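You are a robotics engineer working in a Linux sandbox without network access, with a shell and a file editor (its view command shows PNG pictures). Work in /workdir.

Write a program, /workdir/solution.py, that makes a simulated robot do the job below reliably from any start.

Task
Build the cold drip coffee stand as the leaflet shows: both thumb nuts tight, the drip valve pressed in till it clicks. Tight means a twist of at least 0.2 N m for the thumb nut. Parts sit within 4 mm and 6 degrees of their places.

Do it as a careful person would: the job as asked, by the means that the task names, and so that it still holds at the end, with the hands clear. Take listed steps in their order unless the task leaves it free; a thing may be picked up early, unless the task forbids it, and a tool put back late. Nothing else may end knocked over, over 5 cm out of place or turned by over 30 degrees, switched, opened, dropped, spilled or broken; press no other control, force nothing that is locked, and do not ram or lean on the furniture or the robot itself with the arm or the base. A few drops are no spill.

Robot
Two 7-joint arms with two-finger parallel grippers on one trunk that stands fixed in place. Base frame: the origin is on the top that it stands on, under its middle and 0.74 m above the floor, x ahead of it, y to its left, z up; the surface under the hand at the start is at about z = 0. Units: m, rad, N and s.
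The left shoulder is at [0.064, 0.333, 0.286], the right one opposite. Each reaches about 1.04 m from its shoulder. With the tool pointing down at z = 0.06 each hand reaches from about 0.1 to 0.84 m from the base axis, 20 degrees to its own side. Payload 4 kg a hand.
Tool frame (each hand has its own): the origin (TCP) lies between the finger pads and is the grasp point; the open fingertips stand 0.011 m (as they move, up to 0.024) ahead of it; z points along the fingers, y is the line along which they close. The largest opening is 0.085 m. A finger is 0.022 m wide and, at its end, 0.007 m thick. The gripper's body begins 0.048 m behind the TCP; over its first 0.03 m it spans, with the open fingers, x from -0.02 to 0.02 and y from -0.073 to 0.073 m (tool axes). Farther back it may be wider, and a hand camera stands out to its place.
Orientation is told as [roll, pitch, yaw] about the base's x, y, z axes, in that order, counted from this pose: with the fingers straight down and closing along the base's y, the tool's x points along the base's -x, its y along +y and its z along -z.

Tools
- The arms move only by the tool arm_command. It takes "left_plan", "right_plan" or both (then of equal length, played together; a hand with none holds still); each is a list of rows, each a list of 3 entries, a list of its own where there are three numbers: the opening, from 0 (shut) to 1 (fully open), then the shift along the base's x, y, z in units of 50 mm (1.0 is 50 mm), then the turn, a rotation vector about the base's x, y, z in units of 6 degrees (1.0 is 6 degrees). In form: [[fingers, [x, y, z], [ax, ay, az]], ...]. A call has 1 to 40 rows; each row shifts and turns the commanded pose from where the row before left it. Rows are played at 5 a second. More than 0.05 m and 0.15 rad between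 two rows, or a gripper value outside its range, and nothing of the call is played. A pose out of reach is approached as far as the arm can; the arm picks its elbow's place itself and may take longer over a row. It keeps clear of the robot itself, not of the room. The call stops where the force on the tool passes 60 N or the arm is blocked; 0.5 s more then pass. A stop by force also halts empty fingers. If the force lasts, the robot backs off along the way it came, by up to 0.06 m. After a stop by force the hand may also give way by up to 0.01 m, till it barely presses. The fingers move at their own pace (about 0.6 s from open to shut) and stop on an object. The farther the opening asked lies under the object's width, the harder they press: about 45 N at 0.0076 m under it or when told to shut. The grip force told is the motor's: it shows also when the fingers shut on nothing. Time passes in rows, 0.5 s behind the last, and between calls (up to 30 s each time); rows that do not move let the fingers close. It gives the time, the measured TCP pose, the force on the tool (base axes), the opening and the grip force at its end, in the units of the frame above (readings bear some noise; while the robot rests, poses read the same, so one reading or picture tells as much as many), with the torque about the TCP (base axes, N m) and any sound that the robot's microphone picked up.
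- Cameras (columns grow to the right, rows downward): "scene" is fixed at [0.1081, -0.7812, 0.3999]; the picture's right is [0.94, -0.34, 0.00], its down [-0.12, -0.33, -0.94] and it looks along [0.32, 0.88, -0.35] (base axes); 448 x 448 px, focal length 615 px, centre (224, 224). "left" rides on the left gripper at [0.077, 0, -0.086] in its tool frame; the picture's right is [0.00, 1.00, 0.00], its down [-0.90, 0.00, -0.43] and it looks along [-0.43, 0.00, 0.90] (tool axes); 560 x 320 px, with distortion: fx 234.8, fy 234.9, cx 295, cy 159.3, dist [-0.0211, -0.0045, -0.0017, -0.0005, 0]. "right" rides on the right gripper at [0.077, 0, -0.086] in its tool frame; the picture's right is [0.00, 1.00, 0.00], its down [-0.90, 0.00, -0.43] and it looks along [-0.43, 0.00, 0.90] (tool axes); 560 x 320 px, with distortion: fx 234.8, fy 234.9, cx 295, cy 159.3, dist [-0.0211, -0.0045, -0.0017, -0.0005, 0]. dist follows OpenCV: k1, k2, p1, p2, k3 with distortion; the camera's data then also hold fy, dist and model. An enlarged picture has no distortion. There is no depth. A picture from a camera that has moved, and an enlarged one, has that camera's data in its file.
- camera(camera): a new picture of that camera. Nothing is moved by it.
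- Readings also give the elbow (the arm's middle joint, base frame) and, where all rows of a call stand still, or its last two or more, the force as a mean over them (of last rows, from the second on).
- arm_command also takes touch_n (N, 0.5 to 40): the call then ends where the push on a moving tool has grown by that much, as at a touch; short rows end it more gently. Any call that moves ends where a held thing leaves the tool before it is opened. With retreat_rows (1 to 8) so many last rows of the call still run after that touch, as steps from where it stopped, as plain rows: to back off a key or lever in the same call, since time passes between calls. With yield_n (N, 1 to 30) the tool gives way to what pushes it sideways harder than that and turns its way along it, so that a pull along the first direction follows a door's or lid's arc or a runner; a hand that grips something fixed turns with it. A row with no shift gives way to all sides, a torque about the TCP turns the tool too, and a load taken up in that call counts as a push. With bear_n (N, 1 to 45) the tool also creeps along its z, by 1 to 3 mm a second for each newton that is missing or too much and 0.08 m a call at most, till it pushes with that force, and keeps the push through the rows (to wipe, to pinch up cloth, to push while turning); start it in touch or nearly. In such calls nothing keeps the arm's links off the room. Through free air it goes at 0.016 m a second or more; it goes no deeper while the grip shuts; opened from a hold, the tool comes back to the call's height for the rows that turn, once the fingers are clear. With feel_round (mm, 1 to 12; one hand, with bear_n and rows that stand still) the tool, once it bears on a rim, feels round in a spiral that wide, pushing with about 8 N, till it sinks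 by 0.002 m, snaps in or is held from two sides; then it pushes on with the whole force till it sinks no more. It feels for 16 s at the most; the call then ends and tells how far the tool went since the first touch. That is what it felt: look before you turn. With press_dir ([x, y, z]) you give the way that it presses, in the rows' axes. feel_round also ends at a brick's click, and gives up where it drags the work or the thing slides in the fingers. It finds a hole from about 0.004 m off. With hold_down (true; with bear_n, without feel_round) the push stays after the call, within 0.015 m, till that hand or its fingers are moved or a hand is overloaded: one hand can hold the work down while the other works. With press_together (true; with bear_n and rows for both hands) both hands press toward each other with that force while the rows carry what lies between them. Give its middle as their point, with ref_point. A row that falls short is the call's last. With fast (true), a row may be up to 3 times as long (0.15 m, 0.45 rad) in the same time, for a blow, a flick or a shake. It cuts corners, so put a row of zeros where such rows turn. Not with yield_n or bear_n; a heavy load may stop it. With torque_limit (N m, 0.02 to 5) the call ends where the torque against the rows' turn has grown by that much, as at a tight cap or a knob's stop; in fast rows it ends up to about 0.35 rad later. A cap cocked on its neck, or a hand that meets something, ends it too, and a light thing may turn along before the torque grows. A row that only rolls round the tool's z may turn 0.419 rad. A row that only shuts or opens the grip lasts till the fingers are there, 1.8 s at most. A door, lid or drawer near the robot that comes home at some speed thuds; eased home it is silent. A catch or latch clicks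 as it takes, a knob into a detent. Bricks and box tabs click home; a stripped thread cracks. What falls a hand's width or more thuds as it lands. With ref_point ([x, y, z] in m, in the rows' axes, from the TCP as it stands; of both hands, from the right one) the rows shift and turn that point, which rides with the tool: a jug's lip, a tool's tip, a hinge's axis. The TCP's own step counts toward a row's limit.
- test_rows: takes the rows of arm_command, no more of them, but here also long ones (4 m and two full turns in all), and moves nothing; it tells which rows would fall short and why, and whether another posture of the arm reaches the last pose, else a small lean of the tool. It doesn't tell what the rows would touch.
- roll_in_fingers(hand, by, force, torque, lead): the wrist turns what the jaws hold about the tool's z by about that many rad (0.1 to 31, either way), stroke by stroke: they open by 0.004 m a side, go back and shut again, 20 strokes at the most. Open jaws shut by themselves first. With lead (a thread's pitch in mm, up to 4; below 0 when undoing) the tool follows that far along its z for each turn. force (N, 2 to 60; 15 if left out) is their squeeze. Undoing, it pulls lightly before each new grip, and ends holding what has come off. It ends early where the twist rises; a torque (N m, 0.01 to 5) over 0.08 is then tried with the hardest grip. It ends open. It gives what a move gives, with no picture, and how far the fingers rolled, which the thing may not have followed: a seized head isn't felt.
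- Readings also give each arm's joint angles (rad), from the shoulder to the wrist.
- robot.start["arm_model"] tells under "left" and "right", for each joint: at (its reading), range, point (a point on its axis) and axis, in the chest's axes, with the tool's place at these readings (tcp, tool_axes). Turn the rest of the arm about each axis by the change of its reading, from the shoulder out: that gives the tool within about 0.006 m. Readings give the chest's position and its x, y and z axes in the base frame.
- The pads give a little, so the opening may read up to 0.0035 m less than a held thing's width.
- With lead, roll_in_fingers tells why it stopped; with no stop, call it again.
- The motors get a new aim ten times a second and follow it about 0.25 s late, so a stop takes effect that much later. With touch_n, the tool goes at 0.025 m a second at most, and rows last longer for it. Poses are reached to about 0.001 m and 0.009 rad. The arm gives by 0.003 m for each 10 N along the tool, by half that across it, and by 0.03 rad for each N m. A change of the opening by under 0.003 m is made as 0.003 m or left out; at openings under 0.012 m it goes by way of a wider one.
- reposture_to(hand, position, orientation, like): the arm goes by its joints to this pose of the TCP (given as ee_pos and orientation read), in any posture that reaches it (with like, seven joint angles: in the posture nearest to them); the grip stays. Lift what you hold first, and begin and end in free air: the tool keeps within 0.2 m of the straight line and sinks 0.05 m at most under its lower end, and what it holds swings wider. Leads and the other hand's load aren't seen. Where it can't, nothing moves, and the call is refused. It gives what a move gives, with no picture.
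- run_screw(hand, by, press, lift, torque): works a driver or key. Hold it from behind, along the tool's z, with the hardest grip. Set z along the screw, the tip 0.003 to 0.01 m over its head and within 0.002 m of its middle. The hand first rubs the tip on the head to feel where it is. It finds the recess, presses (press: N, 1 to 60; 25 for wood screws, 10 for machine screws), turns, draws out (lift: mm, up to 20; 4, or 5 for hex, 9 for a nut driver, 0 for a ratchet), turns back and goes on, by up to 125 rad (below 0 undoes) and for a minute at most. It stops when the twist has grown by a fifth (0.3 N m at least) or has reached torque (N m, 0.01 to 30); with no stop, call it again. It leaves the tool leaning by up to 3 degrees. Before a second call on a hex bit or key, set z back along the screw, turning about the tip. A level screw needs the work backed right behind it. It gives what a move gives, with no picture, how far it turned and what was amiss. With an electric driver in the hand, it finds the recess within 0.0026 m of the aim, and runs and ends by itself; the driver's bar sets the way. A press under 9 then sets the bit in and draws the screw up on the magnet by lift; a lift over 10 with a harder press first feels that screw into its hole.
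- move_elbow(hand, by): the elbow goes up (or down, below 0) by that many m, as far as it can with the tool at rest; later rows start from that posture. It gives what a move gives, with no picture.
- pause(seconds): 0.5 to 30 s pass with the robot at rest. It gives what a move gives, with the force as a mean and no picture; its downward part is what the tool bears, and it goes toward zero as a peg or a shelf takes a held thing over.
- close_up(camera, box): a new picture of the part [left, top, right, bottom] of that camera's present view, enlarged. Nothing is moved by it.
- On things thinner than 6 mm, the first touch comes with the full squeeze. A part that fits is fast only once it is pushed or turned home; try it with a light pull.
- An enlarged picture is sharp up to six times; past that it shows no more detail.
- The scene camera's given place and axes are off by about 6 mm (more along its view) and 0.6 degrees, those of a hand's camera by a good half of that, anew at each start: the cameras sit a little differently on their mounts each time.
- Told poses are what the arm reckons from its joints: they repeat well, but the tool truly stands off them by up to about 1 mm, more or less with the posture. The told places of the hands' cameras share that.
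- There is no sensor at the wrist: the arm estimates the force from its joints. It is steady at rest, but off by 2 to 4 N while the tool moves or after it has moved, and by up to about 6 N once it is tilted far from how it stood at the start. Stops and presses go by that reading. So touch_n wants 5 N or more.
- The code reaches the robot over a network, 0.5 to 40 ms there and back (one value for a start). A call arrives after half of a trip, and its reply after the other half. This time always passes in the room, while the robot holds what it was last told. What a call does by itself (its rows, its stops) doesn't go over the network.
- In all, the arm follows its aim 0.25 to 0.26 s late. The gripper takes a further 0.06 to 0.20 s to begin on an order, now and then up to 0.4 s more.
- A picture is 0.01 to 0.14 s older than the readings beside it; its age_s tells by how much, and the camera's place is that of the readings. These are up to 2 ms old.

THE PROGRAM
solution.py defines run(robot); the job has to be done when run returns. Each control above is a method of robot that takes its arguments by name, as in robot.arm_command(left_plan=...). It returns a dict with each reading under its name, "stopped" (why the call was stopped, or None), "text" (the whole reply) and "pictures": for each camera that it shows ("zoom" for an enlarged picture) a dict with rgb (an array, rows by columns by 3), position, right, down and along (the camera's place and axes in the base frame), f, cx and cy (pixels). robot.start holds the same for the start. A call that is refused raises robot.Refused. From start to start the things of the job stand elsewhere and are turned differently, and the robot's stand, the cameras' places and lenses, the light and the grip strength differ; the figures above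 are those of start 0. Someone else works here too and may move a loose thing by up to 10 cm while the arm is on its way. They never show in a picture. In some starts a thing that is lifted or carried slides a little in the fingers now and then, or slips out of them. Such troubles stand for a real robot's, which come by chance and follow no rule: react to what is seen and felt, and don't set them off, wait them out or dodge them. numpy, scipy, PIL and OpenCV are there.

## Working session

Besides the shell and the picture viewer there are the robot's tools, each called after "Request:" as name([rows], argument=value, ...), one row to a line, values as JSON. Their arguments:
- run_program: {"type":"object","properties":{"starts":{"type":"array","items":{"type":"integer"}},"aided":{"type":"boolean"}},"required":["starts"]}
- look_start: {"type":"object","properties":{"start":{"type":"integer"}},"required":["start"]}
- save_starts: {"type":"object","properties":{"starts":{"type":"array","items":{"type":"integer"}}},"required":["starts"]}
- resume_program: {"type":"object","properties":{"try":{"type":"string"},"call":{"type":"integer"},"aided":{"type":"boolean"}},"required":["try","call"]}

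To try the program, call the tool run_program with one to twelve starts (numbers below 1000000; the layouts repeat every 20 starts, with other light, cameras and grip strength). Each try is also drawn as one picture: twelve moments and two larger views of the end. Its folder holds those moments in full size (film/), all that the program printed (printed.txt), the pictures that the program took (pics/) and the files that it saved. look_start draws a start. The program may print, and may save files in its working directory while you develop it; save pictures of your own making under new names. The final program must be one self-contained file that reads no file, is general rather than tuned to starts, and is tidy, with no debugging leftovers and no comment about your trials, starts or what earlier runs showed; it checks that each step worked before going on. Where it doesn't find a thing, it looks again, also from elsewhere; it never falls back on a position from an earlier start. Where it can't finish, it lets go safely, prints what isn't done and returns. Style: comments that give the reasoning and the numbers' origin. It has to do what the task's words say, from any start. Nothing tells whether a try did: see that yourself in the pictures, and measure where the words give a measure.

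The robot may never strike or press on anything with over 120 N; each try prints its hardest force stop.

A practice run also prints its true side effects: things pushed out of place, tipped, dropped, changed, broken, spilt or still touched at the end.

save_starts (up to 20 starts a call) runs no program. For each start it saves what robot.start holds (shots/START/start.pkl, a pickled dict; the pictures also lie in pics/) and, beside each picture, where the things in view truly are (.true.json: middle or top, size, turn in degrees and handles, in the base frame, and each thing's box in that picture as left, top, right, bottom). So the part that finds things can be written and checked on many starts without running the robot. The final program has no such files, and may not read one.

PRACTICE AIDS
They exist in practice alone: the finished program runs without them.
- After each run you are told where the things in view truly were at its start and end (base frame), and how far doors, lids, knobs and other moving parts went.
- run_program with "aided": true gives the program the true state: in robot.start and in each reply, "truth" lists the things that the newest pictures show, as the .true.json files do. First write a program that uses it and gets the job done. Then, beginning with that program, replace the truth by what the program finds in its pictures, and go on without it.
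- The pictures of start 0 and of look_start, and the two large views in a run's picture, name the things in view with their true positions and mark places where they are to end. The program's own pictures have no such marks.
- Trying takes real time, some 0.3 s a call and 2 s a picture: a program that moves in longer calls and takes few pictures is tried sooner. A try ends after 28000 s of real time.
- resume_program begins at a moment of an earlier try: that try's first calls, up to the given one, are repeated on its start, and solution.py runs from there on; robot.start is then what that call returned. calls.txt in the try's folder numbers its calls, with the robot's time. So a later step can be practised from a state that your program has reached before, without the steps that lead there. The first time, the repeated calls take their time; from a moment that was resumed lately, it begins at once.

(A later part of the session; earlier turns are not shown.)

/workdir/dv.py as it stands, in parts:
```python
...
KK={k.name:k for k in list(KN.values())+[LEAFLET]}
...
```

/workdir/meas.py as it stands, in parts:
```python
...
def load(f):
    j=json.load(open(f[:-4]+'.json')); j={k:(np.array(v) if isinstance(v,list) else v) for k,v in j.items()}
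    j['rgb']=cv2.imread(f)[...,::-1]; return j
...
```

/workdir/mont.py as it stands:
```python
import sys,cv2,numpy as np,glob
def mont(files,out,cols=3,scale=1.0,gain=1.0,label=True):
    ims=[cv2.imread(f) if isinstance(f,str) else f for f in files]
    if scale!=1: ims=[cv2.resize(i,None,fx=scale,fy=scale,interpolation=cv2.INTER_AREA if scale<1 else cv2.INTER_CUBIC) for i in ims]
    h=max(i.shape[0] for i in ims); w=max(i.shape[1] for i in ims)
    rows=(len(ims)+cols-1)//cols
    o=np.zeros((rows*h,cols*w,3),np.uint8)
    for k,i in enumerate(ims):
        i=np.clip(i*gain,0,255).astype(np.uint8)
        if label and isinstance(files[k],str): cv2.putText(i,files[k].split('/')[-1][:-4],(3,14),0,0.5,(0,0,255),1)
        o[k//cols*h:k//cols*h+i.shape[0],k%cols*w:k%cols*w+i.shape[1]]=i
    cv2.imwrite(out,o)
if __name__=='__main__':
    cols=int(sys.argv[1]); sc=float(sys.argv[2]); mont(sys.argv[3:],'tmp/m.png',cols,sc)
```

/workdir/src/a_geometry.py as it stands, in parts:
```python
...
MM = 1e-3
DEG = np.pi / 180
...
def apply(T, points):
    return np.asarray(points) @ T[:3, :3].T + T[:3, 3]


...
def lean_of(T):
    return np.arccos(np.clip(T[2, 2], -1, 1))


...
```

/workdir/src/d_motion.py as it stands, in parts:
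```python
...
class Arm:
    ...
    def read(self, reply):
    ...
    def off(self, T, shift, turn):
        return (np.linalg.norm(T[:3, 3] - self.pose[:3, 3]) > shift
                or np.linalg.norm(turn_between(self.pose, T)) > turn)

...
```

```bash
cd /workdir; cat src/h_job.py src/dev.py
```

```text
# ----------------------------------------------------------------------------
# Picking up and setting down
# ----------------------------------------------------------------------------

TOUCH = 7.0         # N: well over the 2 to 4 N by which the force reading wanders
CREEP = 0.0075      # m/s: a stop comes 0.25 s late, that is 2 mm or 6 N at this speed
# The hand is not quite where it is told, nor quite so turned.
ARM_ERROR = np.diag([0.8 * MM, 0.8 * MM, 0.4 * MM, 0.1 * DEG, 0.1 * DEG, 0.3 * DEG])


def level(moved, pivot):
    """What of a motion lies in the table's plane."""
    return motion(np.r_[(apply(moved, pivot) - pivot)[:2], 0, 0, 0, yaw_of(moved)], pivot)


def seen(kind, found):
    """Whether a fit bears the thing out. The edges of glass are about half as clear as others."""
    return found.support > (0.3 if kind.clear else 0.45)


class Handler(Planner):
    def locate(self, arm, things, usual, utmost, view=None, pivot=None):
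        """How the things stand off their believed pose in a close picture."""
        view = view or arm.camera.look(np.vstack([t.skin() for t in things]), 12 * MM)
        screens = solids_of(t for t in self.things() if t not in things)
        found = track([view], things, screens, usual, utmost, things[0].pose[:3, 3] if pivot is None else pivot)
        note("locate", things[0].kind.name, found, view, things, screens, arm, pivot)
        return found

    @staticmethod
    def lower(arm, by, speed=0.025):
        """Goes straight down; tells whether something was touched on the way."""
        before = arm.aim
        reply = arm.line(shifted(arm.aim, -UP * by), speed=speed, touch_n=TOUCH, still=1)
        if reply["stopped"]:
            arm.aim = shifted(before, UP * (arm.pose[2, 3] - before[2, 3]))
        note("lower", by / MM, bool(reply["stopped"]), (arm.pose[:3, 3] - before[:3, 3]) / MM, arm.force)
        return bool(reply["stopped"])

    def descend(self, arm, height, speed=0.025):
        """Lowers the tool to this height, or until it bears. Tells if it does.

        The force is only estimated, so a touch counts when a second try gets no further.
        """
        for _ in range(4):
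            before = arm.pose[2, 3]
            if not self.lower(arm, before - height, speed):
                return False
            if before - arm.pose[2, 3] < 1.2 * MM:
                break
            speed = CREEP
        return True

    def sink(self, arm, height, speed=0.025):
        """As descend, for the held part's underside."""
        return self.descend(arm, height + arm.pose[2, 3] - arm.load.pose[2, 3], speed)

    @staticmethod
    def lift(arm, height):
        reply = arm.line(shifted(arm.aim, UP * max(0, height - arm.aim[2, 3])), speed=0.1, still=1)
        if reply["stopped"]:
            raise Trouble(f"the {arm.name} arm was stopped as it rose: {reply['stopped']}")

    def in_hand(self, arm, view=None):
        """Corrects the held part's pose by a close picture: it may slide and swing between the pads."""
        part, none = arm.load, np.zeros(3)
        x, y, z = arm.pose[:3, :3].T
        ways = np.array([np.r_[x * MM, none], np.r_[z * MM, none], np.r_[none, y * 0.7 * DEG]])
        across = np.r_[0.4 * MM * y, none]
        for reach in (9, 20):
            found = self.locate(arm, [part], np.vstack([0.6 * ways, across]), np.vstack([reach * ways, across]),
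                                view, arm.pose[:3, 3] + 0.012 * z)
            if seen(part.kind, found):
                part.pose = found.moved @ part.pose
                arm.hold = arm.hold.slid_to(inverse(part.pose) @ arm.pose)
                return
            view = None
        arm.load = None
        raise Slip(f"the {part.kind.name} does not sit in the fingers as it should")

    def sight(self, arm, part, usual, utmost):
        """Corrects a standing part's pose, and tells by how much. More than 5 mm calls for a new plan."""
        turn = (not part.kind.round) * DEG / MM
        found = self.locate(arm, [part], on_table(usual, usual * turn * 0.7), on_table(utmost, utmost * turn * 0.4))
        if not seen(part.kind, found) or np.linalg.norm((found.moved @ part.pose - part.pose)[:3, 3]) > 5 * MM:
            raise Trouble(f"the {part.kind.name} is not where it was")
        part.pose = found.moved @ part.pose
        return found.moved

    def pick(self, move):
        arm, hold, part = move.arm, move.hold, move.part
        self.travel(arm, move.pick.above, hold.opening)
        arm.line(self.sight(arm, part, 1.5 * MM, 10 * MM) @ move.pick.above)
        if self.descend(arm, move.pick.pose[2, 3]):
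            raise Trouble(f"the fingers met something on their way to the {part.kind.name}")
        self.sight(arm, part, 0.7 * MM, 5 * MM)
        arm.grip(0.0)
        note("grip", arm.width / MM, arm.force)
        if abs(arm.width - hold.width) > 4 * MM:
            arm.grip(hold.opening)
            raise Trouble(f"the fingers did not shut on the {part.kind.name}")
        # The pads have drawn it to their middle, and square to them.
        y = arm.pose[:3, 1]
        part.pose = shifted(part.pose, y * (y @ (arm.pose[:3, 3] - part.pose[:3, 3])))
        if not part.kind.round:
            turn = (np.arctan2(y[1], y[0]) - yaw_of(part.pose)) % np.pi - np.pi / 2
            part.pose = part.pose @ frame(rot=rot_z(turn))
        arm.load, arm.hold = part, hold
        self.lift(arm, move.pick.above[2, 3])
        self.in_hand(arm)

    @staticmethod
    def bringing(arm, goal, height):
        """The tool's pose at which the held part stands upright over the goal, its underside this high."""
        part = arm.load
        yaw = yaw_of(part.pose)
        if not part.kind.round:
            yaw += (yaw_of(goal) - yaw + np.pi / 2) % np.pi - np.pi / 2
        return standing(*goal[:2, 3], height, yaw) @ inverse(part.pose) @ arm.pose

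    def let_go(self, move, goal):
        """Opens the hand, and looks whether the part stays at the goal."""
        arm, part = move.arm, move.part
        arm.load = None
        arm.line(shifted(arm.aim, UP * (arm.pose[2, 3] - arm.aim[2, 3])))       # takes the push off
        arm.grip(move.hold.release)
        part.pose = standing(*goal[:3, 3], yaw_of(part.pose if part.kind.round else goal))
        found = self.locate(arm, [part], np.eye(6)[:3] * 0.7 * MM, np.eye(6)[:3] * 5 * MM)
        off = (found.moved @ part.pose - part.pose)[:3, 3]
        if not seen(part.kind, found) or np.linalg.norm(off) > 4 * MM:
            raise Trouble(f"the {part.kind.name} does not stay where it was put")
        part.pose = shifted(part.pose, off * [1, 1, 0])

    def set_down(self, move):
        arm, goal = move.arm, move.goal
        self.travel(arm, move.put.above)
        self.in_hand(arm)
        arm.line(self.bringing(arm, goal, arm.load.pose[2, 3]))
        if not self.sink(arm, 4 * MM):
            self.sink(arm, -5 * MM, CREEP)
        self.in_hand(arm)
        if abs(arm.load.pose[2, 3]) > 3 * MM:
            raise Trouble(f"the {move.part.kind.name} does not come to stand on the table")
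        self.let_go(move, goal)
        self.lift(arm, move.put.above[2, 3])

    def withdraw(self, move):
        """After a trouble: takes the hand straight up, out of what it is at."""
        arm = move.arm
        stance = min(move.pick, move.put, key=lambda s: np.linalg.norm((s.pose - arm.pose)[:2, 3]))
        if not arm.load and arm.opening == 0:
            arm.grip(0.0)
            if arm.width > 3 * MM:
                stance = self.shed(move)
            arm.grip(move.hold.opening if stance is move.pick else move.hold.release)
        self.lift(arm, stance.above[2, 3])

    def shed(self, move):
        """Sets down a part that has slipped and still hangs in the fingers, who knows how."""
        arm, part, stance = move.arm, move.part, move.pick
        if np.linalg.norm((stance.pose - arm.pose)[:2, 3]) > 0.02:
            # It hangs lower than it was held, by its own height at the most.
            arm.load, arm.hold = part, Hold(move.hold.grip, move.hold.opening, arm.width, move.hold.opening, False)
            part.pose = arm.pose @ inverse(arm.hold.grip)
            aside = self.plan_aside(part)
            if not aside:
                raise Trouble(f"there is no room to set the {part.kind.name} down")
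            part.pose = shifted(part.pose, -UP * part.kind.height / 2)
            self.lift(arm, arm.aim[2, 3] + part.kind.height / 2)
            self.travel(arm, shifted(aside.put.above, UP * part.kind.height / 2))
            arm.load, stance = None, aside.put
        self.descend(arm, stance.pose[2, 3])
        return stance


# ----------------------------------------------------------------------------
# Building the stand
# ----------------------------------------------------------------------------

PITCH = 1.25        # mm: the rods are M8
# Where a part is tried, in mm from where the pictures have its place. It has 1 to 2 mm of play.
TRIES = [(0, 0), (0, 0), (1.2, 0), (-1.2, 0), (0, 1.2), (0, -1.2)]


class Builder(Handler):
    def step_aside(self, arm, points):
        """Moves a little, if need be, so that the held part does not hide these points from the camera."""
        outline = Outline(arm.width, apply(inverse(arm.pose), arm.load.skin()))
        side = arm.pose[:3, 1]
        ahead = np.cross(side, UP)
        points = np.vstack([points + UP * 2 * MM, points + 5 * MM * ahead])
        options = []
        for x, y, z in itertools.product((0, 0.03, 0.06), (0, 0.055, -0.055), (0, 0.03)):
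            shift = x * ahead + y * side + z * UP
            T = shifted(arm.aim, shift)
            if arm.slack(T) > 0.03 and arm.gap(T, outline, self.solids(arm.load)) > 12 * MM:
                hiding = Thing(arm.load.kind, shifted(arm.load.pose, shift)).solids()
                shown = arm.camera.foresee(T).shows(points, hiding).mean()
                options.append((shown - 2 * np.linalg.norm(shift), tuple(shift)))
        shift = np.array(max(options, default=(0, (0, 0, 0)))[1])
        if shift.any():
            arm.line(shifted(arm.aim, shift), still=1)

    def find_stand(self, arm, step):
        """Checks that the stand is where it was, and corrects its pose by what shows of it."""
        tips = apply(self.base.pose, [(x * MM, 0, z * MM) for x in RODS for z in (LOWER, ROD_TOP)])
        points = np.vstack([tips, apply(self.goal(step), step.rims)])
        view, middle = arm.camera.look(points, 15 * MM), points.mean(0)
        found = self.locate(arm, self.stand(), ARM_ERROR, on_table(10 * MM, 3 * DEG), view, middle)
        if not seen(BASE, found):
            raise Trouble("the stand is not where it was")
        for thing in self.stand():
            thing.pose = level(found.moved, middle) @ thing.pose

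    def find_mouth(self, arm, step, with_load=False):
        """Looks closely at where the part is to go in, and corrects that by it."""
        rims, host = apply(self.goal(step), step.rims), self.host(step)
        points = [rims + UP * 5 * MM, rims - UP * 22 * MM] + [arm.load.skin()] * with_load
        view, middle = arm.camera.look(np.vstack(points), 12 * MM), rims.mean(0)
        if with_load:
            self.in_hand(arm, view)
        found = self.locate(arm, [host], ARM_ERROR, on_table(4 * MM, (step.kind is SHELF) * DEG), view, middle)
        if seen(host.kind, found) and found.points >= 25:
            for thing in self.stand() if host is self.base else [host]:
                thing.pose = level(found.moved, middle) @ thing.pose

    def insert(self, arm, step):
        """Brings the held part down through the mouth. Where it bears too early, it is raised and tried again."""
        part = arm.load
        for offset in TRIES:
            self.find_mouth(arm, step, with_load=True)
            goal = shifted(self.goal(step), np.r_[offset, 0] * MM)
            arm.line(self.bringing(arm, goal, step.mouth + 4 * MM), speed=0.03, still=1)
            note("shot", arm.camera.look(apply(self.goal(step), step.rims), 20 * MM), arm, self)
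            inside = step.mouth - 6 * MM
            deep = inside > step.bears + 10 * MM
            if not (deep and (self.sink(arm, inside, CREEP) or self.sink(arm, step.bears + 4 * MM))):
                self.sink(arm, step.bears - 6 * MM, CREEP)
            if abs(part.pose[2, 3] - step.bears) > 1.5 * MM:
                self.in_hand(arm)       # it may have slid in the fingers
            note("seat", (part.pose[2, 3] - step.bears) / MM, (part.pose[:2, 3] - goal[:2, 3]) / MM)
            if abs(part.pose[2, 3] - step.bears) < 2.5 * MM:
                return
            note("RETRY", part.kind.name, (part.pose[2, 3] - step.bears) / MM)
            self.lift(arm, arm.pose[2, 3] + step.mouth + 15 * MM - part.pose[2, 3])
        raise Trouble(f"the {part.kind.name} does not go into its place")

    def put(self, move, step):
        arm, part = move.arm, move.part
        self.travel(arm, move.put.above)
        self.find_stand(arm, step)
        height = max(part.pose[2, 3], self.top() + 0.02)
        if step.kind is not JUG:        # the recess is too far down to be seen better from aside
            self.step_aside(arm, apply(self.goal(step), step.rims))
            self.find_mouth(arm, step)
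        self.in_hand(arm)
        arm.line(self.bringing(arm, self.goal(step), height), still=1)
        if height > step.mouth + 40 * MM and self.sink(arm, step.mouth + 20 * MM):
            raise Trouble(f"the {part.kind.name} met something on its way down")
        try:
            self.insert(arm, step)
        except Slip:
            # Once through the mouth it falls into its place, as the next picture has to show.
            if part.pose[2, 3] > step.mouth:
                raise
            note("SLIPPED IN", part.kind.name)
        goal = self.goal(step)
        if step.kind is VALVE and arm.load:
            self.press(arm)
        else:
            goal[2, 3] = step.bears
        self.let_go(move, goal)
        self.loose.remove(part)
        self.fitted.append(part)

    def press(self, arm):
        """Pushes the valve down till it clicks. The arm gives 3 mm for 10 N: 14 mm are the 45 N of the grip."""
        start = arm.aim
        for depth in np.arange(2, 15, 2) * MM:
            if self.clicked(arm):
                break
            arm.line(shifted(start, -UP * depth), speed=CREEP, still=1)
            note("press", depth / MM, (arm.pose[:3, 3] - start[:3, 3]) / MM, arm.force, arm.sounds)

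    @staticmethod
    def clicked(arm):
        return any(word in sound for sound in arm.sounds for word in ("snap", "click"))

    def at_part(self, move):
        """Takes the open hand to its hold on the part as that now stands, with the heading that it has."""
        arm, part = move.arm, move.part
        spin = yaw_of(arm.pose @ inverse(move.hold.grip)) - yaw_of(part.pose)
        arm.line(move.hold.tool(part.pose, spin), move.hold.release, speed=0.02, still=1)

    def click_home(self, move):
        """Sees to it that the valve has clicked, with a new grip if need be."""
        arm = move.arm
        for _ in range(2):
            if not self.clicked(arm):
                self.at_part(move)
                arm.grip(0.0)
                self.press(arm)
                self.let_go(move, move.part.pose)
        if not self.clicked(arm):
            raise Trouble("the drip valve does not click")

    def tighten(self, move, step):
        """Runs the nut down its rod, and tightens it."""
        arm, nut = move.arm, move.part
        along = np.array([[0, 0, 1.0, 0, 0, 0]])

        def roll(by, torque):
            # The light squeeze slips at about 0.2 N m, so the nut cannot be overrun; the torque
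            # is then reached slowly, with the hardest grip.
            reply = arm.read(self.robot.roll_in_fingers(hand=arm.name, by=by, force=15, torque=torque,
                                                        lead=PITCH * np.sign(by)))
            arm.aim, arm.opening = arm.pose, arm.width
            note("screw", by, torque, reply["stopped"], reply["fingers rolled"], reply["strokes"], arm.pose[:3, 3] / MM, arm.width / MM)
            return "torque" in str(reply["stopped"])

        for _ in range(8):
            self.at_part(move)
            tight = roll(min(16, 4 + 2 * np.pi * abs(nut.pose[2, 3] - step.place[2, 3]) / (PITCH * MM)), 0.3)
            found = self.locate(arm, [nut], np.vstack([on_table(0.3 * MM), along * 3 * MM]),
                                np.vstack([on_table(1 * MM), along * 7 * MM]))
            if not seen(NUT, found):
                raise Trouble("the thumb nut is not seen on its rod")
            nut.pose = found.moved @ nut.pose
            note("nut", (nut.pose[2, 3] - step.place[2, 3]) / MM)
            if tight and nut.pose[2, 3] < step.place[2, 3] + 1.5 * MM:
                # The twist is read to about 0.1 N m, hence twice the 0.2 N m that count as tight.
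                roll(0.5, 0.4)
                return
            if tight:
                note("BINDS")
                roll(-6.5, 0.4)     # it binds above the shelf: back by a turn, and anew
        raise Trouble("the thumb nut does not come tight")

    def place(self, step):
        """Gets a part to its place, and returns the move that did it, with the open hand still at the part."""
        for _ in range(ATTEMPTS):
            move = self.next_move(step)
            note("STEP", move.part.kind.name, move.final, move.arm.name, np.round(np.arcsin(move.hold.grip[0, 2]) / DEG), move.merit)
            try:
                self.park(move.arm.other)
                move.arm.sounds.clear()
                if not move.arm.load:
                    self.pick(move)
                if move.final:
                    self.put(move, step)
                    return move
                self.set_down(move)
            except Trouble as trouble:
                print(f"Looking again, since {trouble}.")
                note("trouble", trouble)
                self.withdraw(move)
                self.review()
        raise Trouble(f"the {step.kind.name} is not in its place after {ATTEMPTS} attempts")

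    def do(self, step):
        move = self.place(step)
        try:
            if step.kind is NUT:
                self.tighten(move, step)
            if step.kind is VALVE:
                self.click_home(move)
        finally:
            self.lift(move.arm, move.put.above[2, 3])

    def leave(self):
        """Sets down what is still held, and takes both hands out of the way."""
        for arm in self.arms:
            with contextlib.suppress(Trouble):
                move = arm.load and self.plan_aside(arm.load)
                if move:
                    self.park(arm.other)
                    self.set_down(move)
        for arm in self.arms:
            with contextlib.suppress(Trouble):
                self.park(arm)


ATTEMPTS = 10

# ---- development only
import pickle, time, traceback, sys, os, glob
np.set_printoptions(precision=2, suppress=True, linewidth=200)
LOG=[]; TL=[]; TRUTH={}; _n=[0]; CALLS=[0]
KINDS={k.name:k for k in (BASE,LEAFLET,*KIT)}
def _draw(view,things,screens,name):
    k=2
    im=cv2.resize(np.clip(view.rgb[...,::-1],0,255).astype(np.uint8),None,fx=k,fy=k,interpolation=cv2.INTER_CUBIC)
    m=Match(view,things,screens,0.6*MM)
    for p,c in zip(view.project(m.points),m.clear):
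        cv2.circle(im,tuple(np.round(((p+0.5)*k-0.5)*16).astype(int)),20,(0,int(255*min(1,c*1.5)),int(255*(1-c))),-1,cv2.LINE_AA,4)
    cv2.imwrite(name,im,[cv2.IMWRITE_JPEG_QUALITY,88])
def _ps(ss): return [(s.pose,s.half,s.radius,s.bore) for s in ss]
def _pack(v): return dict(rgb=v.rgb.astype(np.uint8),f=v.f,cx=v.centre[0],cy=v.centre[1],pose=v.pose,robot=_ps(v.robot))
_f=[]
def say(*a):
    if not _f: _f.append(open('notes.txt','w'))
    print(*a,file=_f[0],flush=True)
def both(*a): say(*a); print(*a)
def note(tag,*a):
    if tag in ('locate','in_hand'):
        name,f,view,things,screens=a[:5]; _n[0]+=1
        P=things[0].pose if len(a)<7 or a[6] is None else frame(a[6]); Q=f.moved@P; d=(Q[:3,3]-P[:3,3])/MM; w=turn_between(P,Q)/DEG
        tool=None
        if len(a)>5:
            tool=a[5].pose; h=np.arctan2(tool[1,1],tool[0,1])-np.pi/2; R=rot_z(h); d=d@R; w=w@R
        say(f'  #{_n[0]} {"held" if len(a)>5 and a[5].load is things[0] else tag} {name}{"+"*(len(things)>1)}: sup {f.support:.2f} n {f.points} shift {d} turn {w}')
        _draw(view,[Thing(t.kind,f.moved@t.pose) for t in things],screens,f'v{_n[0]:03d}_{tag}.jpg')
        LOG.append(dict(n=_n[0],tag=tag,view=_pack(view),things=[(t.kind.name,t.pose.copy()) for t in things],screens=_ps(screens),moved=f.moved,tool=tool,truth=dict(TRUTH)))
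    elif tag=='shot':
        _n[0]+=1; view,arm,b=a; th=b.stand()+[arm.load]*bool(arm.load)
        _draw(view,th,[],f'v{_n[0]:03d}_shot.jpg')
        LOG.append(dict(n=_n[0],tag=tag,view=_pack(view),things=[(t.kind.name,t.pose.copy()) for t in th],tool=arm.pose,truth=dict(TRUTH)))
    elif tag=='short' and 'changed by as much' in str(a[1]): pass
    elif tag=='STATE':
        b,k=a; T=lambda t:(t.kind.name,t.pose)
        pickle.dump(dict(base=T(b.base),leaflet=T(b.leaflet),loose=[T(t) for t in b.loose],fitted=[T(t) for t in b.fitted],holders=_ps(b.holders),table=_ps([b.table]),
            arms=[(x.aim,x.opening,x.camera.error,x.camera.mount,x.camera.picture) for x in b.arms],calls=CALLS[0]),open(f'state{k}.pkl','wb'))
        say(f'== state {k} at call {CALLS[0]}')
    else: (both if tag[:4].isupper() and tag!='STEP' else say)((f'[{CALLS[0]}] ' if tag in ('STEP','trouble') else '  ')+tag,*[f'{x:.2f}' if isinstance(x,(float,np.floating)) else x for x in a])
class Counting:
    def __init__(s,r): s.r=r; s.Refused=r.Refused; s.start=r.start
    def __getattr__(s,n):
        def f(**k):
            CALLS[0]+=1; x=getattr(s.r,n)(**k)
            for key in x:
                if 'sound' in key or 'heard' in key or 'microphone' in key: say('   SOUND',key,x[key])
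            if x.get('truth'): TRUTH['last']=x['truth']; TL.append((CALLS[0],x.get('clock'),x['truth']))
            for ln in x['text'].split('\n'):
                if not ln.startswith(('left_','right_','chest ','clock','stops so far','hardest press','left joints','right joints','picture','truth')) and n!='close_up' and 'changed by as much' not in ln and ln.strip(): say('   TEXT',n,ln[:300])
            return x
        return f
def run(robot):
    robot=Counting(robot); first=0
    cfg=eval(open('/workdir/tmp/resume.txt').read() or 'None')
    if robot.start['clock']>0:
        folder,first=cfg
        st=pickle.load(open(f'/workdir/runs/{folder}/state{first}.pkl','rb')); CALLS[0]=st['calls']
        robot.start=dict(robot.start); robot.start['pictures']={h:a[4] for h,a in zip(HANDS,st['arms'])}
    b=Builder(robot)
    try:
        if robot.start['clock']>0:
            T=lambda t:Thing(KINDS[t[0]],t[1])
            b.base,b.leaflet,b.loose,b.fitted=T(st['base']),T(st['leaflet']),[T(t) for t in st['loose']],[T(t) for t in st['fitted']]
            b.holders=[Solid(*s) for s in st['holders']]; b.table=Solid(*st['table'][0])
            for x,a in zip(b.arms,st['arms']): x.aim,x.opening,x.camera.error,x.camera.mount=a[:4]
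        else:
            b.survey()
            say('cal',[(a.camera.error[:3,3]/MM,turn_between(np.eye(4),a.camera.error)/MM) for a in b.arms],b.base.pose[:2,3]/MM,yaw_of(b.base.pose)/DEG)
        for k in range(first,len(STEPS)):
            note('STATE',b,k)
            b.do(STEPS[k]); print(k,end=' ')
    except Exception as e:
        say(traceback.format_exc()); print('ENDED',repr(e))
    try: b.leave()
    except Exception as e: say(traceback.format_exc()); print('LEAVE',repr(e))
    pickle.dump(LOG,open('log.pkl','wb')); pickle.dump(TL,open('truths.pkl','wb'))
```

```bash
cd /workdir; cat tmp/ev_hand.py; cat tmp/off.py
```

```text
exec(open('/workdir/tmp/off.py').read())
import re
np.set_printoptions(precision=1,suppress=True)
def edges_of(view,things,screens,moved):
    m=Match(view,things,screens,0.5*MM,moved)
    return m
def check(v,K,P,T,width,sc):
    x,y,z=T[:3,:3].T; none=np.zeros(3); piv=T[:3,3]+0.012*z
    lev=unit(np.cross(y,UP)); part=Thing(K,P)
    ways=np.array([np.r_[-UP,none],np.r_[lev,none],np.r_[y,none],np.r_[none,y]])
    near=refine([v],[part],sc,ways*np.array([0.6*MM,0.5*MM,0.4*MM,0.25*DEG])[:,None],piv)
    overlap=min(0.03,part.skin()[:,2].max()-apply(T,Outline(width).fingers)[:,2].min())
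    mid=frame(-UP*(overlap-0.008)/2)
    far=fit([v],[Thing(K,mid@P)],sc,ways*np.array([(overlap+0.008)/2,0.6*MM,0.4*MM,8*DEG])[:,None],piv,4)
    far.moved=far.moved@mid
    out=[]
    for f in (near,far):
        m=Match(v,[part],sc,0.5*MM,f.moved)
        out.append(dict(sup=f.support,n=f.points,moved=f.moved,clear=m.clear,share=m.share))
    return out,piv
res=[]; rng=np.random.default_rng(int(sys.argv[1]))
for s in map(int,sys.argv[1:]):
    try: L=load_log(f'030_start{s}')
    except Exception as e: continue
    notes=open(f'/workdir/runs/030_start{s}/notes.txt').read()
    anchor=None;cnt=0
    for m in re.finditer(r'grip ([\d.]+)|#(\d+) held',notes):
        if m.group(1): anchor=None; width=float(m.group(1))*MM; cnt=0; continue
        n=int(m.group(2)); l=L[n]; name,P=l['things'][0]; K=KK[name]; T=l['tool']; cnt+=1
        if cnt>5: continue
        if anchor is None: anchor=inverse(T)@P
        P=T@anchor; v=logview(l); sc=[Solid(*x) for x in l['screens']]
        t=[x for x in l['truth']['last'] or [] if x['name']==TN[name]]
        if not t: continue
        c=apply(P,[0,0,K.height/2]); t=min(t,key=lambda x:np.linalg.norm(np.array(x['centre'])-c))
        real=(np.array(t['centre'])-c)/MM
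        o,piv=check(v,K,P,T,width,sc)
        res.append(dict(s=s,n=n,name=name,real=real,tilt=t['tilt'],lean=lean_of(P)/DEG,o=o,P=P,true=P,T=T,piv=piv,synth=None))
        if np.linalg.norm(real)<2.2 and cnt in (1,2):
            lim={'long sleeve':22,'short sleeve':22,'jug':15,'grounds cup':12,'water tank':15,'drip valve':9}.get(name,3.5)
            sl=rng.uniform(1.5,lim); sw=rng.choice([0,1])*rng.uniform(-5,5)
            M=motion(np.r_[UP*sl*MM,T[:3,1]*sw*DEG],piv)
            o,piv=check(v,K,M@P,T,width,sc)
            res.append(dict(s=s,n=n,name=name,real=real,tilt=t['tilt'],lean=lean_of(P)/DEG,o=o,P=M@P,true=P,T=T,piv=piv,synth=(sl,sw)))
pickle.dump(res,open(f'/workdir/tmp/evh_{sys.argv[1]}.pkl','wb'))
import os,sys
sys.path.insert(0,'/workdir')
exec(open('/workdir/dv.py').read().replace("for n in ('a_geometry','b_parts','c_vision')","for n in [os.path.basename(f)[:-3] for f in sorted(glob.glob('/workdir/src/[a-h]_*.py'))]"))
def note(*a): pass
class R0: start=_st
def load_state(run,k):
    st=pickle.load(open(glob.glob(f'/workdir/runs/{run}*/state{k}.pkl')[0],'rb')); b=Builder(R0)
    T=lambda t:Thing(KK[t[0]],t[1])
    b.base,b.leaflet,b.loose,b.fitted=T(st['base']),T(st['leaflet']),[T(t) for t in st['loose']],[T(t) for t in st['fitted']]
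    b.holders=[Solid(*s) for s in st['holders']]; b.table=Solid(*st['table'][0])
    for x,a in zip(b.arms,st['arms']):
        x.aim,x.opening,x.camera.error,x.camera.mount=a[:4]; x.pose=x.aim; x.width=x.opening; x.angles=x.chain.angles(x.pose); x.elbow=x.chain.forward(x.angles)[1]
    return b
```

```bash
cd /workdir; cat > tmp/evh2.py <<'E'
exec(open('/workdir/tmp/off.py').read())
np.set_printoptions(precision=1,suppress=True)
R=pickle.load(open('tmp/evh_40.pkl','rb'))+pickle.load(open('tmp/evh_46.pkl','rb'))
def ws(o): 
    return (o['clear']*o['share']).sum()/max(o['share'].sum(),1e-9) if len(o['clear']) else 0
def err(r,o,ref):
    K=KK[r['name']]; A=o['moved']@r['P']; 
    return np.linalg.norm(apply(A,[0,0,0])-apply(ref,[0,0,0]))/MM, np.degrees(np.arccos(np.clip(A[:3,2]@ref[:3,2],-1,1)))
print('REAL with big far/near difference or real slide')
for r in R:
    if r['synth'] is None:
        n,f=r['o']; d=np.linalg.norm(((f['moved']-n['moved'])@r['P'])[:3,3])/MM
        if (d>1.5 and (f['sup']>n['sup']+0.01 or ws(f)>ws(n)+0.01)) or np.linalg.norm(r['real'])>2.5:
            K=KK[r['name']]; c=apply(r['P'],[0,0,K.height/2])
            print(r['s'],r['n'],r['name'][:10].ljust(10),'real',r['real'],'tilt',r['tilt'],'| near %.2f %.2f %d'%(n['sup'],ws(n),n['n']),'far %.2f %.2f %d'%(f['sup'],ws(f),f['n']),(apply(f['moved'],c)-c)/MM,'%.1f'%(lean_of(f['moved']@r['P'])/DEG))
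print('SYNTH')
import collections
S=collections.defaultdict(list)
for r in R:
    if r['synth']:
        n,f=r['o']; S[r['name']].append((r['synth'][0],r['synth'][1],*err(r,n,r['true']),*err(r,f,r['true']),f['sup']-n['sup'],ws(f)-ws(n),f['n']/max(n['n'],1)))
for k,v in S.items():
    v=np.array(v); bad=(v[:,4]>1.5)|(v[:,5]>1.2)
    print(k,len(v),'far bad',bad.sum(),'gain min/med',np.round(np.percentile(v[~bad,6],[0,10,50]),2).tolist(),'w',np.round(np.percentile(v[~bad,7],[0,10,50]),2).tolist())
    for x in v[bad][:5]: print('     ',np.round(x,2).tolist())
E
python3 tmp/evh2.py
```

```text
REAL with big far/near difference or real slide
40 20 long sleev real [ 0.6  0.7 -0.1] tilt 3 | near 0.81 0.79 80 far 0.86 0.82 80 [-3.4 -1.1  1. ] 7.2
41 153 drip valve real [ 0.7  1.7 -0.4] tilt 1 | near 0.82 0.79 84 far 0.83 0.79 82 [ 2.3  2.2 -0.8] 0.1
43 155 drip valve real [-2.   0.5 -0.3] tilt 2 | near 0.83 0.81 84 far 0.85 0.82 82 [-2.   1.2 -0.2] 1.9
43 159 drip valve real [-1.   2.  -0.5] tilt 1 | near 0.84 0.80 84 far 0.85 0.81 84 [ 0.  -2.2  0.5] 1.9
44 43 jug        real [0.8 0.5 0.5] tilt 5 | near 0.52 0.54 199 far 0.58 0.59 199 [0.2 0.  0.2] 3.4
44 99 short slee real [ 0.2  2.7 -0.1] tilt 0 | near 0.93 0.94 61 far 0.93 0.94 59 [0.8 0.4 0.6] 0.3
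44 165 drip valve real [-1.5  0.6 -0. ] tilt 2 | near 0.77 0.76 84 far 0.80 0.79 82 [-1.3  0.6  0.1] 1.0
44 168 drip valve real [ 0.9  1.8 -0.1] tilt 2 | near 0.75 0.75 84 far 0.83 0.80 82 [ 1.   1.7 -0.1] 1.6
44 169 drip valve real [1.5 0.7 0.1] tilt 2 | near 0.73 0.74 86 far 0.80 0.79 84 [ 2.3  2.2 -0.4] 0.1
46 48 grounds cu real [ 0.4 -0.4 -5.4] tilt 0 | near 0.39 0.53 141 far 0.78 0.78 144 [-0.  -0.2 -5.3] 0.1
46 49 grounds cu real [ 0.5  0.  -5.5] tilt 0 | near 0.34 0.52 139 far 0.76 0.81 142 [-0.1 -0.2 -5.4] 0.1
47 35 shelf      real [ 1.3 -0.6 -3.3] tilt 4 | near 0.47 0.56 150 far 0.76 0.75 154 [-0.   0.1 -3.5] 3.6
47 36 shelf      real [-0.3 -0.5 -2.8] tilt 1 | near 0.51 0.59 150 far 0.78 0.74 154 [-0.1  0.  -3.5] 0.2
47 154 drip valve real [ 1.3  1.7 -0.5] tilt 2 | near 0.74 0.75 87 far 0.75 0.76 85 [-1.2  2.5 -0.2] 2.4
49 13 long sleev real [  0.6  -0.1 -13.9] tilt 1 | near 0.69 0.60 77 far 0.84 0.86 93 [  0.1  -0.9 -14.3] 0.8
49 16 long sleev real [  0.2  -0.4 -14.9] tilt 2 | near 0.82 0.76 71 far 0.93 0.94 93 [ -0.3  -1.1 -14.9] 1.2
49 17 long sleev real [  0.   -0.6 -14.3] tilt 5 | near 0.82 0.76 71 far 0.93 0.93 93 [ -0.6  -1.6 -14.8] 5.5
49 20 long sleev real [ -0.6  -0.1 -14. ] tilt 5 | near 0.78 0.72 71 far 0.91 0.91 93 [ -0.5  -1.  -14.7] 5.0
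49 21 long sleev real [ -0.4  -0.8 -14.7] tilt 5 | near 0.81 0.75 71 far 0.93 0.93 93 [ -0.6  -1.1 -14.7] 4.9
51 3 long sleev real [  0.1  -1.  -20.3] tilt 1 | near 0.76 0.56 71 far 0.91 0.91 79 [ -0.    0.8 -21.4] 0.8
51 6 long sleev real [  0.6  -0.5 -20.3] tilt 2 | near 0.72 0.58 83 far 0.91 0.88 91 [ -1.7   2.7 -21.3] 3.3
51 7 long sleev real [  0.4  -1.4 -20.1] tilt 1 | near 0.72 0.59 84 far 0.89 0.88 98 [ -0.3   0.5 -21.5] 0.3
51 10 long sleev real [ -0.8   0.6 -16.3] tilt 3 | near 0.62 0.48 80 far 0.90 0.90 88 [ -2.3   2.3 -17.6] 2.7
51 11 long sleev real [ -1.    0.5 -16.3] tilt 3 | near 0.64 0.59 84 far 0.85 0.86 93 [ -2.1   1.9 -17.6] 1.8
51 39 shelf      real [-0.2  0.1 -3. ] tilt 4 | near 0.53 0.61 146 far 0.75 0.77 150 [ 0.3  0.1 -3.8] 4.4
51 40 shelf      real [ 0.2 -0.8 -3.1] tilt 0 | near 0.51 0.55 146 far 0.76 0.78 148 [ 0.6  0.3 -3.8] 0.3
SYNTH
long sleeve 37 far bad 2 gain min/med [0.06, 0.09, 0.14] w [0.11, 0.14, 0.19]
      [20.41, -1.62, 20.55, 1.6, 3.39, 1.9, 0.1, 0.1, 1.41]
      [2.95, -2.72, 5.79, 2.63, 4.2, 2.44, 0.04, 0.05, 1.08]
jug 14 far bad 1 gain min/med [0.05, 0.15, 0.18] w [-0.02, 0.1, 0.14]
      [3.64, -2.83, 4.33, 2.74, 1.29, 1.98, 0.13, 0.12, 1.07]
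shelf 25 far bad 0 gain min/med [-0.01, -0.0, 0.12] w [-0.03, -0.01, 0.06]
grounds cup 13 far bad 0 gain min/med [0.23, 0.26, 0.35] w [0.15, 0.16, 0.26]
filter 14 far bad 0 gain min/med [-0.01, -0.0, 0.02] w [-0.03, -0.01, 0.02]
cup lid 14 far bad 0 gain min/med [-0.02, -0.0, 0.01] w [-0.02, -0.0, 0.01]
short sleeve 27 far bad 3 gain min/med [0.0, 0.16, 0.25] w [0.0, 0.14, 0.21]
      [21.98, 0.0, 21.89, 0.04, 5.61, 4.77, 0.23, 0.16, 1.61]
      [16.27, -0.0, 15.84, 0.04, 3.22, 2.55, 0.1, 0.07, 1.63]
      [16.45, -3.88, 17.02, 3.88, 1.24, 1.44, 0.18, 0.15, 1.5]
thumb nut 32 far bad 0 gain min/med [-0.0, -0.0, 0.01] w [-0.0, -0.0, 0.01]
water tank 12 far bad 0 gain min/med [0.06, 0.12, 0.2] w [0.05, 0.1, 0.16]
tank lid 12 far bad 0 gain min/med [0.0, 0.0, 0.01] w [0.0, 0.0, 0.01]
drip valve 10 far bad 7 gain min/med [0.12, 0.13, 0.17] w [0.25, 0.26, 0.3]
      [3.87, 4.46, 10.16, 4.45, 5.76, 2.66, 0.2, 0.37, 1.04]
      [7.36, -4.69, 12.52, 4.68, 6.59, 2.98, 0.21, 0.32, 0.98]
      [5.03, -0.0, 5.06, 0.01, 4.39, 1.93, 0.22, 0.37, 1.0]
      [5.35, 0.0, 5.25, 0.0, 5.54, 2.5, 0.16, 0.32, 1.0]
      [5.0, 0.0, 5.06, 0.01, 4.24, 1.92, 0.26, 0.4, 0.98]
```

```bash
cd /workdir; cat dv.py | head -60; ls runs | tail -15; for s in 41 43 44 47; do python3 - <<E
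import pickle,numpy as np
TL=pickle.load(open('runs/030_start$s/truths.pkl','rb'))
last=None
for c,clk,t in TL:
    for x in t:
        if 'valve' in x['name'] and 'stand' not in x['name'] and 'holder' not in x['name']:
            k=(x['tilt'],tuple(np.round(np.array(x['centre'])*1000).astype(int)))
            if k!=last: print(c,k,end='; ')
            last=k
print()
E
done 2>&1 | sed 's/np.int64//g' | cut -c1-900; grep -h RETRY runs/030_start*/notes.txt | sort | uniq -c | sort -rn | head -40
```

```text
import glob,pickle,sys,time
exec(''.join(open(f'/workdir/src/{n}.py').read() for n in ('a_geometry','b_parts','c_vision')))
from mont import mont
np.set_printoptions(precision=3,suppress=True,linewidth=160)
KN={'stand base':BASE,'long sleeve':LONG,'short sleeve':SHORT,'stand shelf':SHELF,'coffee jug':JUG,'grounds cup':CUP,'water tank':TANK,'steel filter':FILTER,'cup lid':CUP_LID,'tank lid':TANK_LID,'thumb nut':NUT,'drip valve':VALVE}
def truth_things(tr):
    return [Thing(KN[t['name']],standing(*t['centre'][:2],t['foot_top_z'][0],t['yaw']*DEG)) for t in tr if t['name'] in KN]
def load_run(s): return pickle.load(open(sorted(glob.glob(f'/workdir/runs/01?_start{s}/data.pkl')+glob.glob(f'/workdir/runs/009_start{s}/data.pkl'))[-1],'rb'))
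def draw(view,things,screens=(),k=2,crop=True,within=1.0,gain=1.0):
    im=cv2.resize(np.clip(view.rgb[...,::-1]*gain,0,255).astype(np.uint8),None,fx=k,fy=k,interpolation=cv2.INTER_CUBIC)
    m=Match(view,things,screens,within*MM)
    uv=view.project(m.points)
    for p,q,c in zip(uv,m.found,m.clear):
        cv2.circle(im,tuple(np.round(((p+0.5)*k-0.5)*16).astype(int)),12,(0,int(255*min(1,c*1.5)),int(255*(1-c))),-1,cv2.LINE_AA,4)
    if crop and len(uv):
        a=np.maximum(((uv.min(0)-12)*k).astype(int),0); b=((uv.max(0)+12)*k).astype(int)
        im=im[a[1]:b[1],a[0]:b[0]]
    return np.ascontiguousarray(im)
def views_of(d,hand,tags):
    xs=[x for x in d['data'] if x['hand']==hand]
    mounts=[inverse(x['pose'])@camera_frame(x['pic']) for x in xs]
    M=frame([0.077,0,-0.086],Rotation.from_matrix([m[:3,:3] for m in mounts]).mean().as_matrix())
    out=[]
    for x in xs:
        if x['tag'] in tags:
            pic=dict(x['pic'])
            if 'dist' in pic:
                K=np.array([[pic['f'],0,pic['cx']],[0,pic['f'],pic['cy']],[0,0,1]])
                pic['rgb']=cv2.undistort(pic['rgb'],K,np.array(pic['dist']))
            tool=frame(x['pose'][:3,3],camera_frame(pic)[:3,:3]@M[:3,:3].T)
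            out.append(View(pic,tool@M,robot_solids(hand,tool,x['angles']))); out[-1].tag=x['tag']; out[-1].name=hand
    return out,M
def plot(sets,lims,size=700,labels=None):
    im=np.full((size,size,3),255,np.uint8)
    def px(p): return ((p[:,0]-lims[0])/(lims[1]-lims[0])*size).astype(int),(size-(p[:,1]-lims[2])/(lims[3]-lims[2])*size).astype(int)
    for t in np.arange(-4,4,0.5):
        x,y=px(np.array([[t,t]])); cv2.line(im,(x[0],0),(x[0],size),(220,220,220)); cv2.line(im,(0,y[0]),(size,y[0]),(220,220,220))
        cv2.putText(im,str(t),(x[0],size-3),0,0.4,(0,0,0)); cv2.putText(im,str(t),(2,y[0]),0,0.4,(0,0,0))
    for p,c in sets:
        for x,y in zip(*px(p)): cv2.circle(im,(int(x),int(y)),2,c,-1)
    return im

_st=pickle.load(open('/workdir/shots/0/start.pkl','rb'))
CH={h:Chain(_st,h) for h in HANDS}
def robot_solids(hand,tool,angles,width=0.085):
    front=[s.moved(tool) for s in finger_solids(width)+[s for s in hand_solids(width) if s.high[2]>-0.07]]
    c=CH[hand]; el=c.forward(angles)[1]; wr=tool[:3,3]-c.hand*tool[:3,2]
    return front+[bar(c.shoulder/MM,el/MM,radius=55),bar(el/MM,wr/MM,radius=50),cylinder(52,0,335,60,330),cylinder(52,0,335,60,-330),cylinder(50,0,135)]
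def calibrate(views,base,screens):
    ms=[]
    for v in views:
        f=fit([v],[base],screens,np.vstack([on_table(8*MM,2*DEG),[0,0,5*MM,0,0,0]]),base.pose[:3,3])
        ms.append(Match(v,[Thing(base.kind,f.moved@base.pose)],screens,0.8*MM))
        ms[-1].points=apply(inverse(f.moved),ms[-1].points)
    n=len(views); c=base.pose[:3,3]
    def res(p):
        E=motion(p[:6],np.zeros(3)); B=motion(np.array([p[6],p[7],0,0,0,p[8]]),c)
        return np.concatenate([m.residuals(motion(np.r_[p[9+3*i:12+3*i],0,0,0],c)@B,m.view.pose@E) for i,m in enumerate(ms)])
    p,err=solve(res,np.concatenate([m.share for m in ms]),np.r_[[3*MM]*3,[0.35*DEG]*3,10*MM,10*MM,3*DEG,[0.15*MM]*(3*n)],8)
    return p,err,ms,res(p)
027_start0
028_start0
029_start0
030_start40
030_start41
030_start42
030_start43
030_start44
030_start45
030_start46
030_start47
030_start48
030_start49
030_start50
030_start51
1 (1, ((513), (-114), (66))); 471 (2, ((513), (-114), (66))); 472 (2, ((513), (-114), (106))); 474 (13, ((255), (-53), (382))); 475 (2, ((293), (43), (426))); 477 (2, ((293), (42), (426))); 479 (1, ((291), (40), (426))); 481 (1, ((290), (40), (406))); 483 (2, ((290), (40), (395))); 484 (1, ((291), (39), (302))); 485 (1, ((291), (40), (298))); 488 (1, ((291), (40), (297))); 490 (1, ((291), (41), (297))); 494 (1, ((291), (40), (298))); 495 (0, ((290), (39), (298))); 499 (0, ((290), (40), (298))); 500 (0, ((290), (40), (297))); 503 (0, ((291), (40), (297))); 506 (0, ((290), (40), (298))); 507 (0, ((290), (39), (298))); 511 (0, ((290), (40), (298))); 513 (0, ((290), (40), (297))); 518 (0, ((290), (40), (298))); 519 (0, ((290), (39), (298))); 
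1 (1, ((430), (-125), (66))); 476 (2, ((430), (-125), (66))); 477 (2, ((431), (-126), (106))); 479 (1, ((199), (-13), (427))); 480 (1, ((199), (-13), (426))); 482 (1, ((195), (17), (426))); 485 (1, ((199), (-12), (426))); 487 (2, ((199), (-12), (405))); 489 (2, ((200), (-12), (395))); 490 (1, ((200), (-13), (302))); 491 (1, ((200), (-13), (298))); 494 (1, ((200), (-13), (297))); 497 (1, ((200), (-12), (297))); 499 (1, ((200), (-12), (296))); 500 (1, ((200), (-14), (297))); 501 (0, ((199), (-14), (296))); 
1 (1, ((529), (-175), (66))); 524 (2, ((529), (-175), (66))); 525 (2, ((529), (-176), (106))); 527 (16, ((277), (-50), (375))); 528 (2, ((302), (54), (426))); 529 (2, ((302), (53), (426))); 531 (2, ((328), (68), (425))); 534 (2, ((301), (51), (426))); 536 (2, ((300), (52), (406))); 538 (1, ((301), (52), (396))); 539 (1, ((302), (52), (302))); 540 (1, ((302), (52), (298))); 543 (1, ((302), (53), (297))); 544 (1, ((303), (53), (297))); 549 (1, ((302), (52), (298))); 550 (0, ((301), (52), (298))); 555 (0, ((302), (52), (297))); 557 (1, ((302), (52), (297))); 558 (1, ((302), (53), (297))); 561 (1, ((302), (52), (298))); 562 (0, ((301), (51), (298))); 565 (0, ((301), (52), (298))); 567 (0, ((301), (52), (297))); 573 (0, ((301), (52), (298))); 574 (0, ((301), (51), (298))); 
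1 (1, ((439), (-71), (66))); 480 (2, ((438), (-72), (66))); 481 (2, ((438), (-71), (105))); 483 (86, ((336), (-36), (9))); 484 (86, ((336), (-36), (8))); 
      2   RETRY shelf 121.53
      1   RETRY shelf 121.55
      1   RETRY shelf 121.52
      1   RETRY shelf 121.37
      1   RETRY shelf 121.27
      1   RETRY long sleeve 255.16
      1   RETRY long sleeve 243.12
      1   RETRY long sleeve 242.74
      1   RETRY long sleeve 242.71
      1   RETRY long sleeve 242.62
      1   RETRY long sleeve 241.97
      1   RETRY long sleeve 241.75
      1   RETRY long sleeve 241.60
      1   RETRY long sleeve 223.28
      1   RETRY long sleeve 221.67
      1   RETRY long sleeve 221.26
      1   RETRY long sleeve 220.73
      1   RETRY long sleeve 220.36
      1   RETRY long sleeve 219.56
      1   RETRY long sleeve 218.03
      1   RETRY long sleeve 217.99
      1   RETRY long sleeve 217.78
      1   RETRY long sleeve 217.07
      1   RETRY long sleeve 216.90
      1   RETRY long sleeve 215.22
      1   RETRY long sleeve 213.75
      1   RETRY long sleeve 213.72
      1   RETRY long sleeve 213.08
      1   RETRY long sleeve 212.75
      1   RETRY long sleeve 212.44
      1   RETRY long sleeve 212.21
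      1   RETRY long sleeve 212.17
      1   RETRY long sleeve 211.04
      1   RETRY long sleeve 210.85
      1   RETRY long sleeve 210.69
      1   RETRY long sleeve 210.53
      1   RETRY long sleeve 210.23
      1   RETRY long sleeve 210.17
      1   RETRY long sleeve 209.83
      1   RETRY long sleeve 209.35
```

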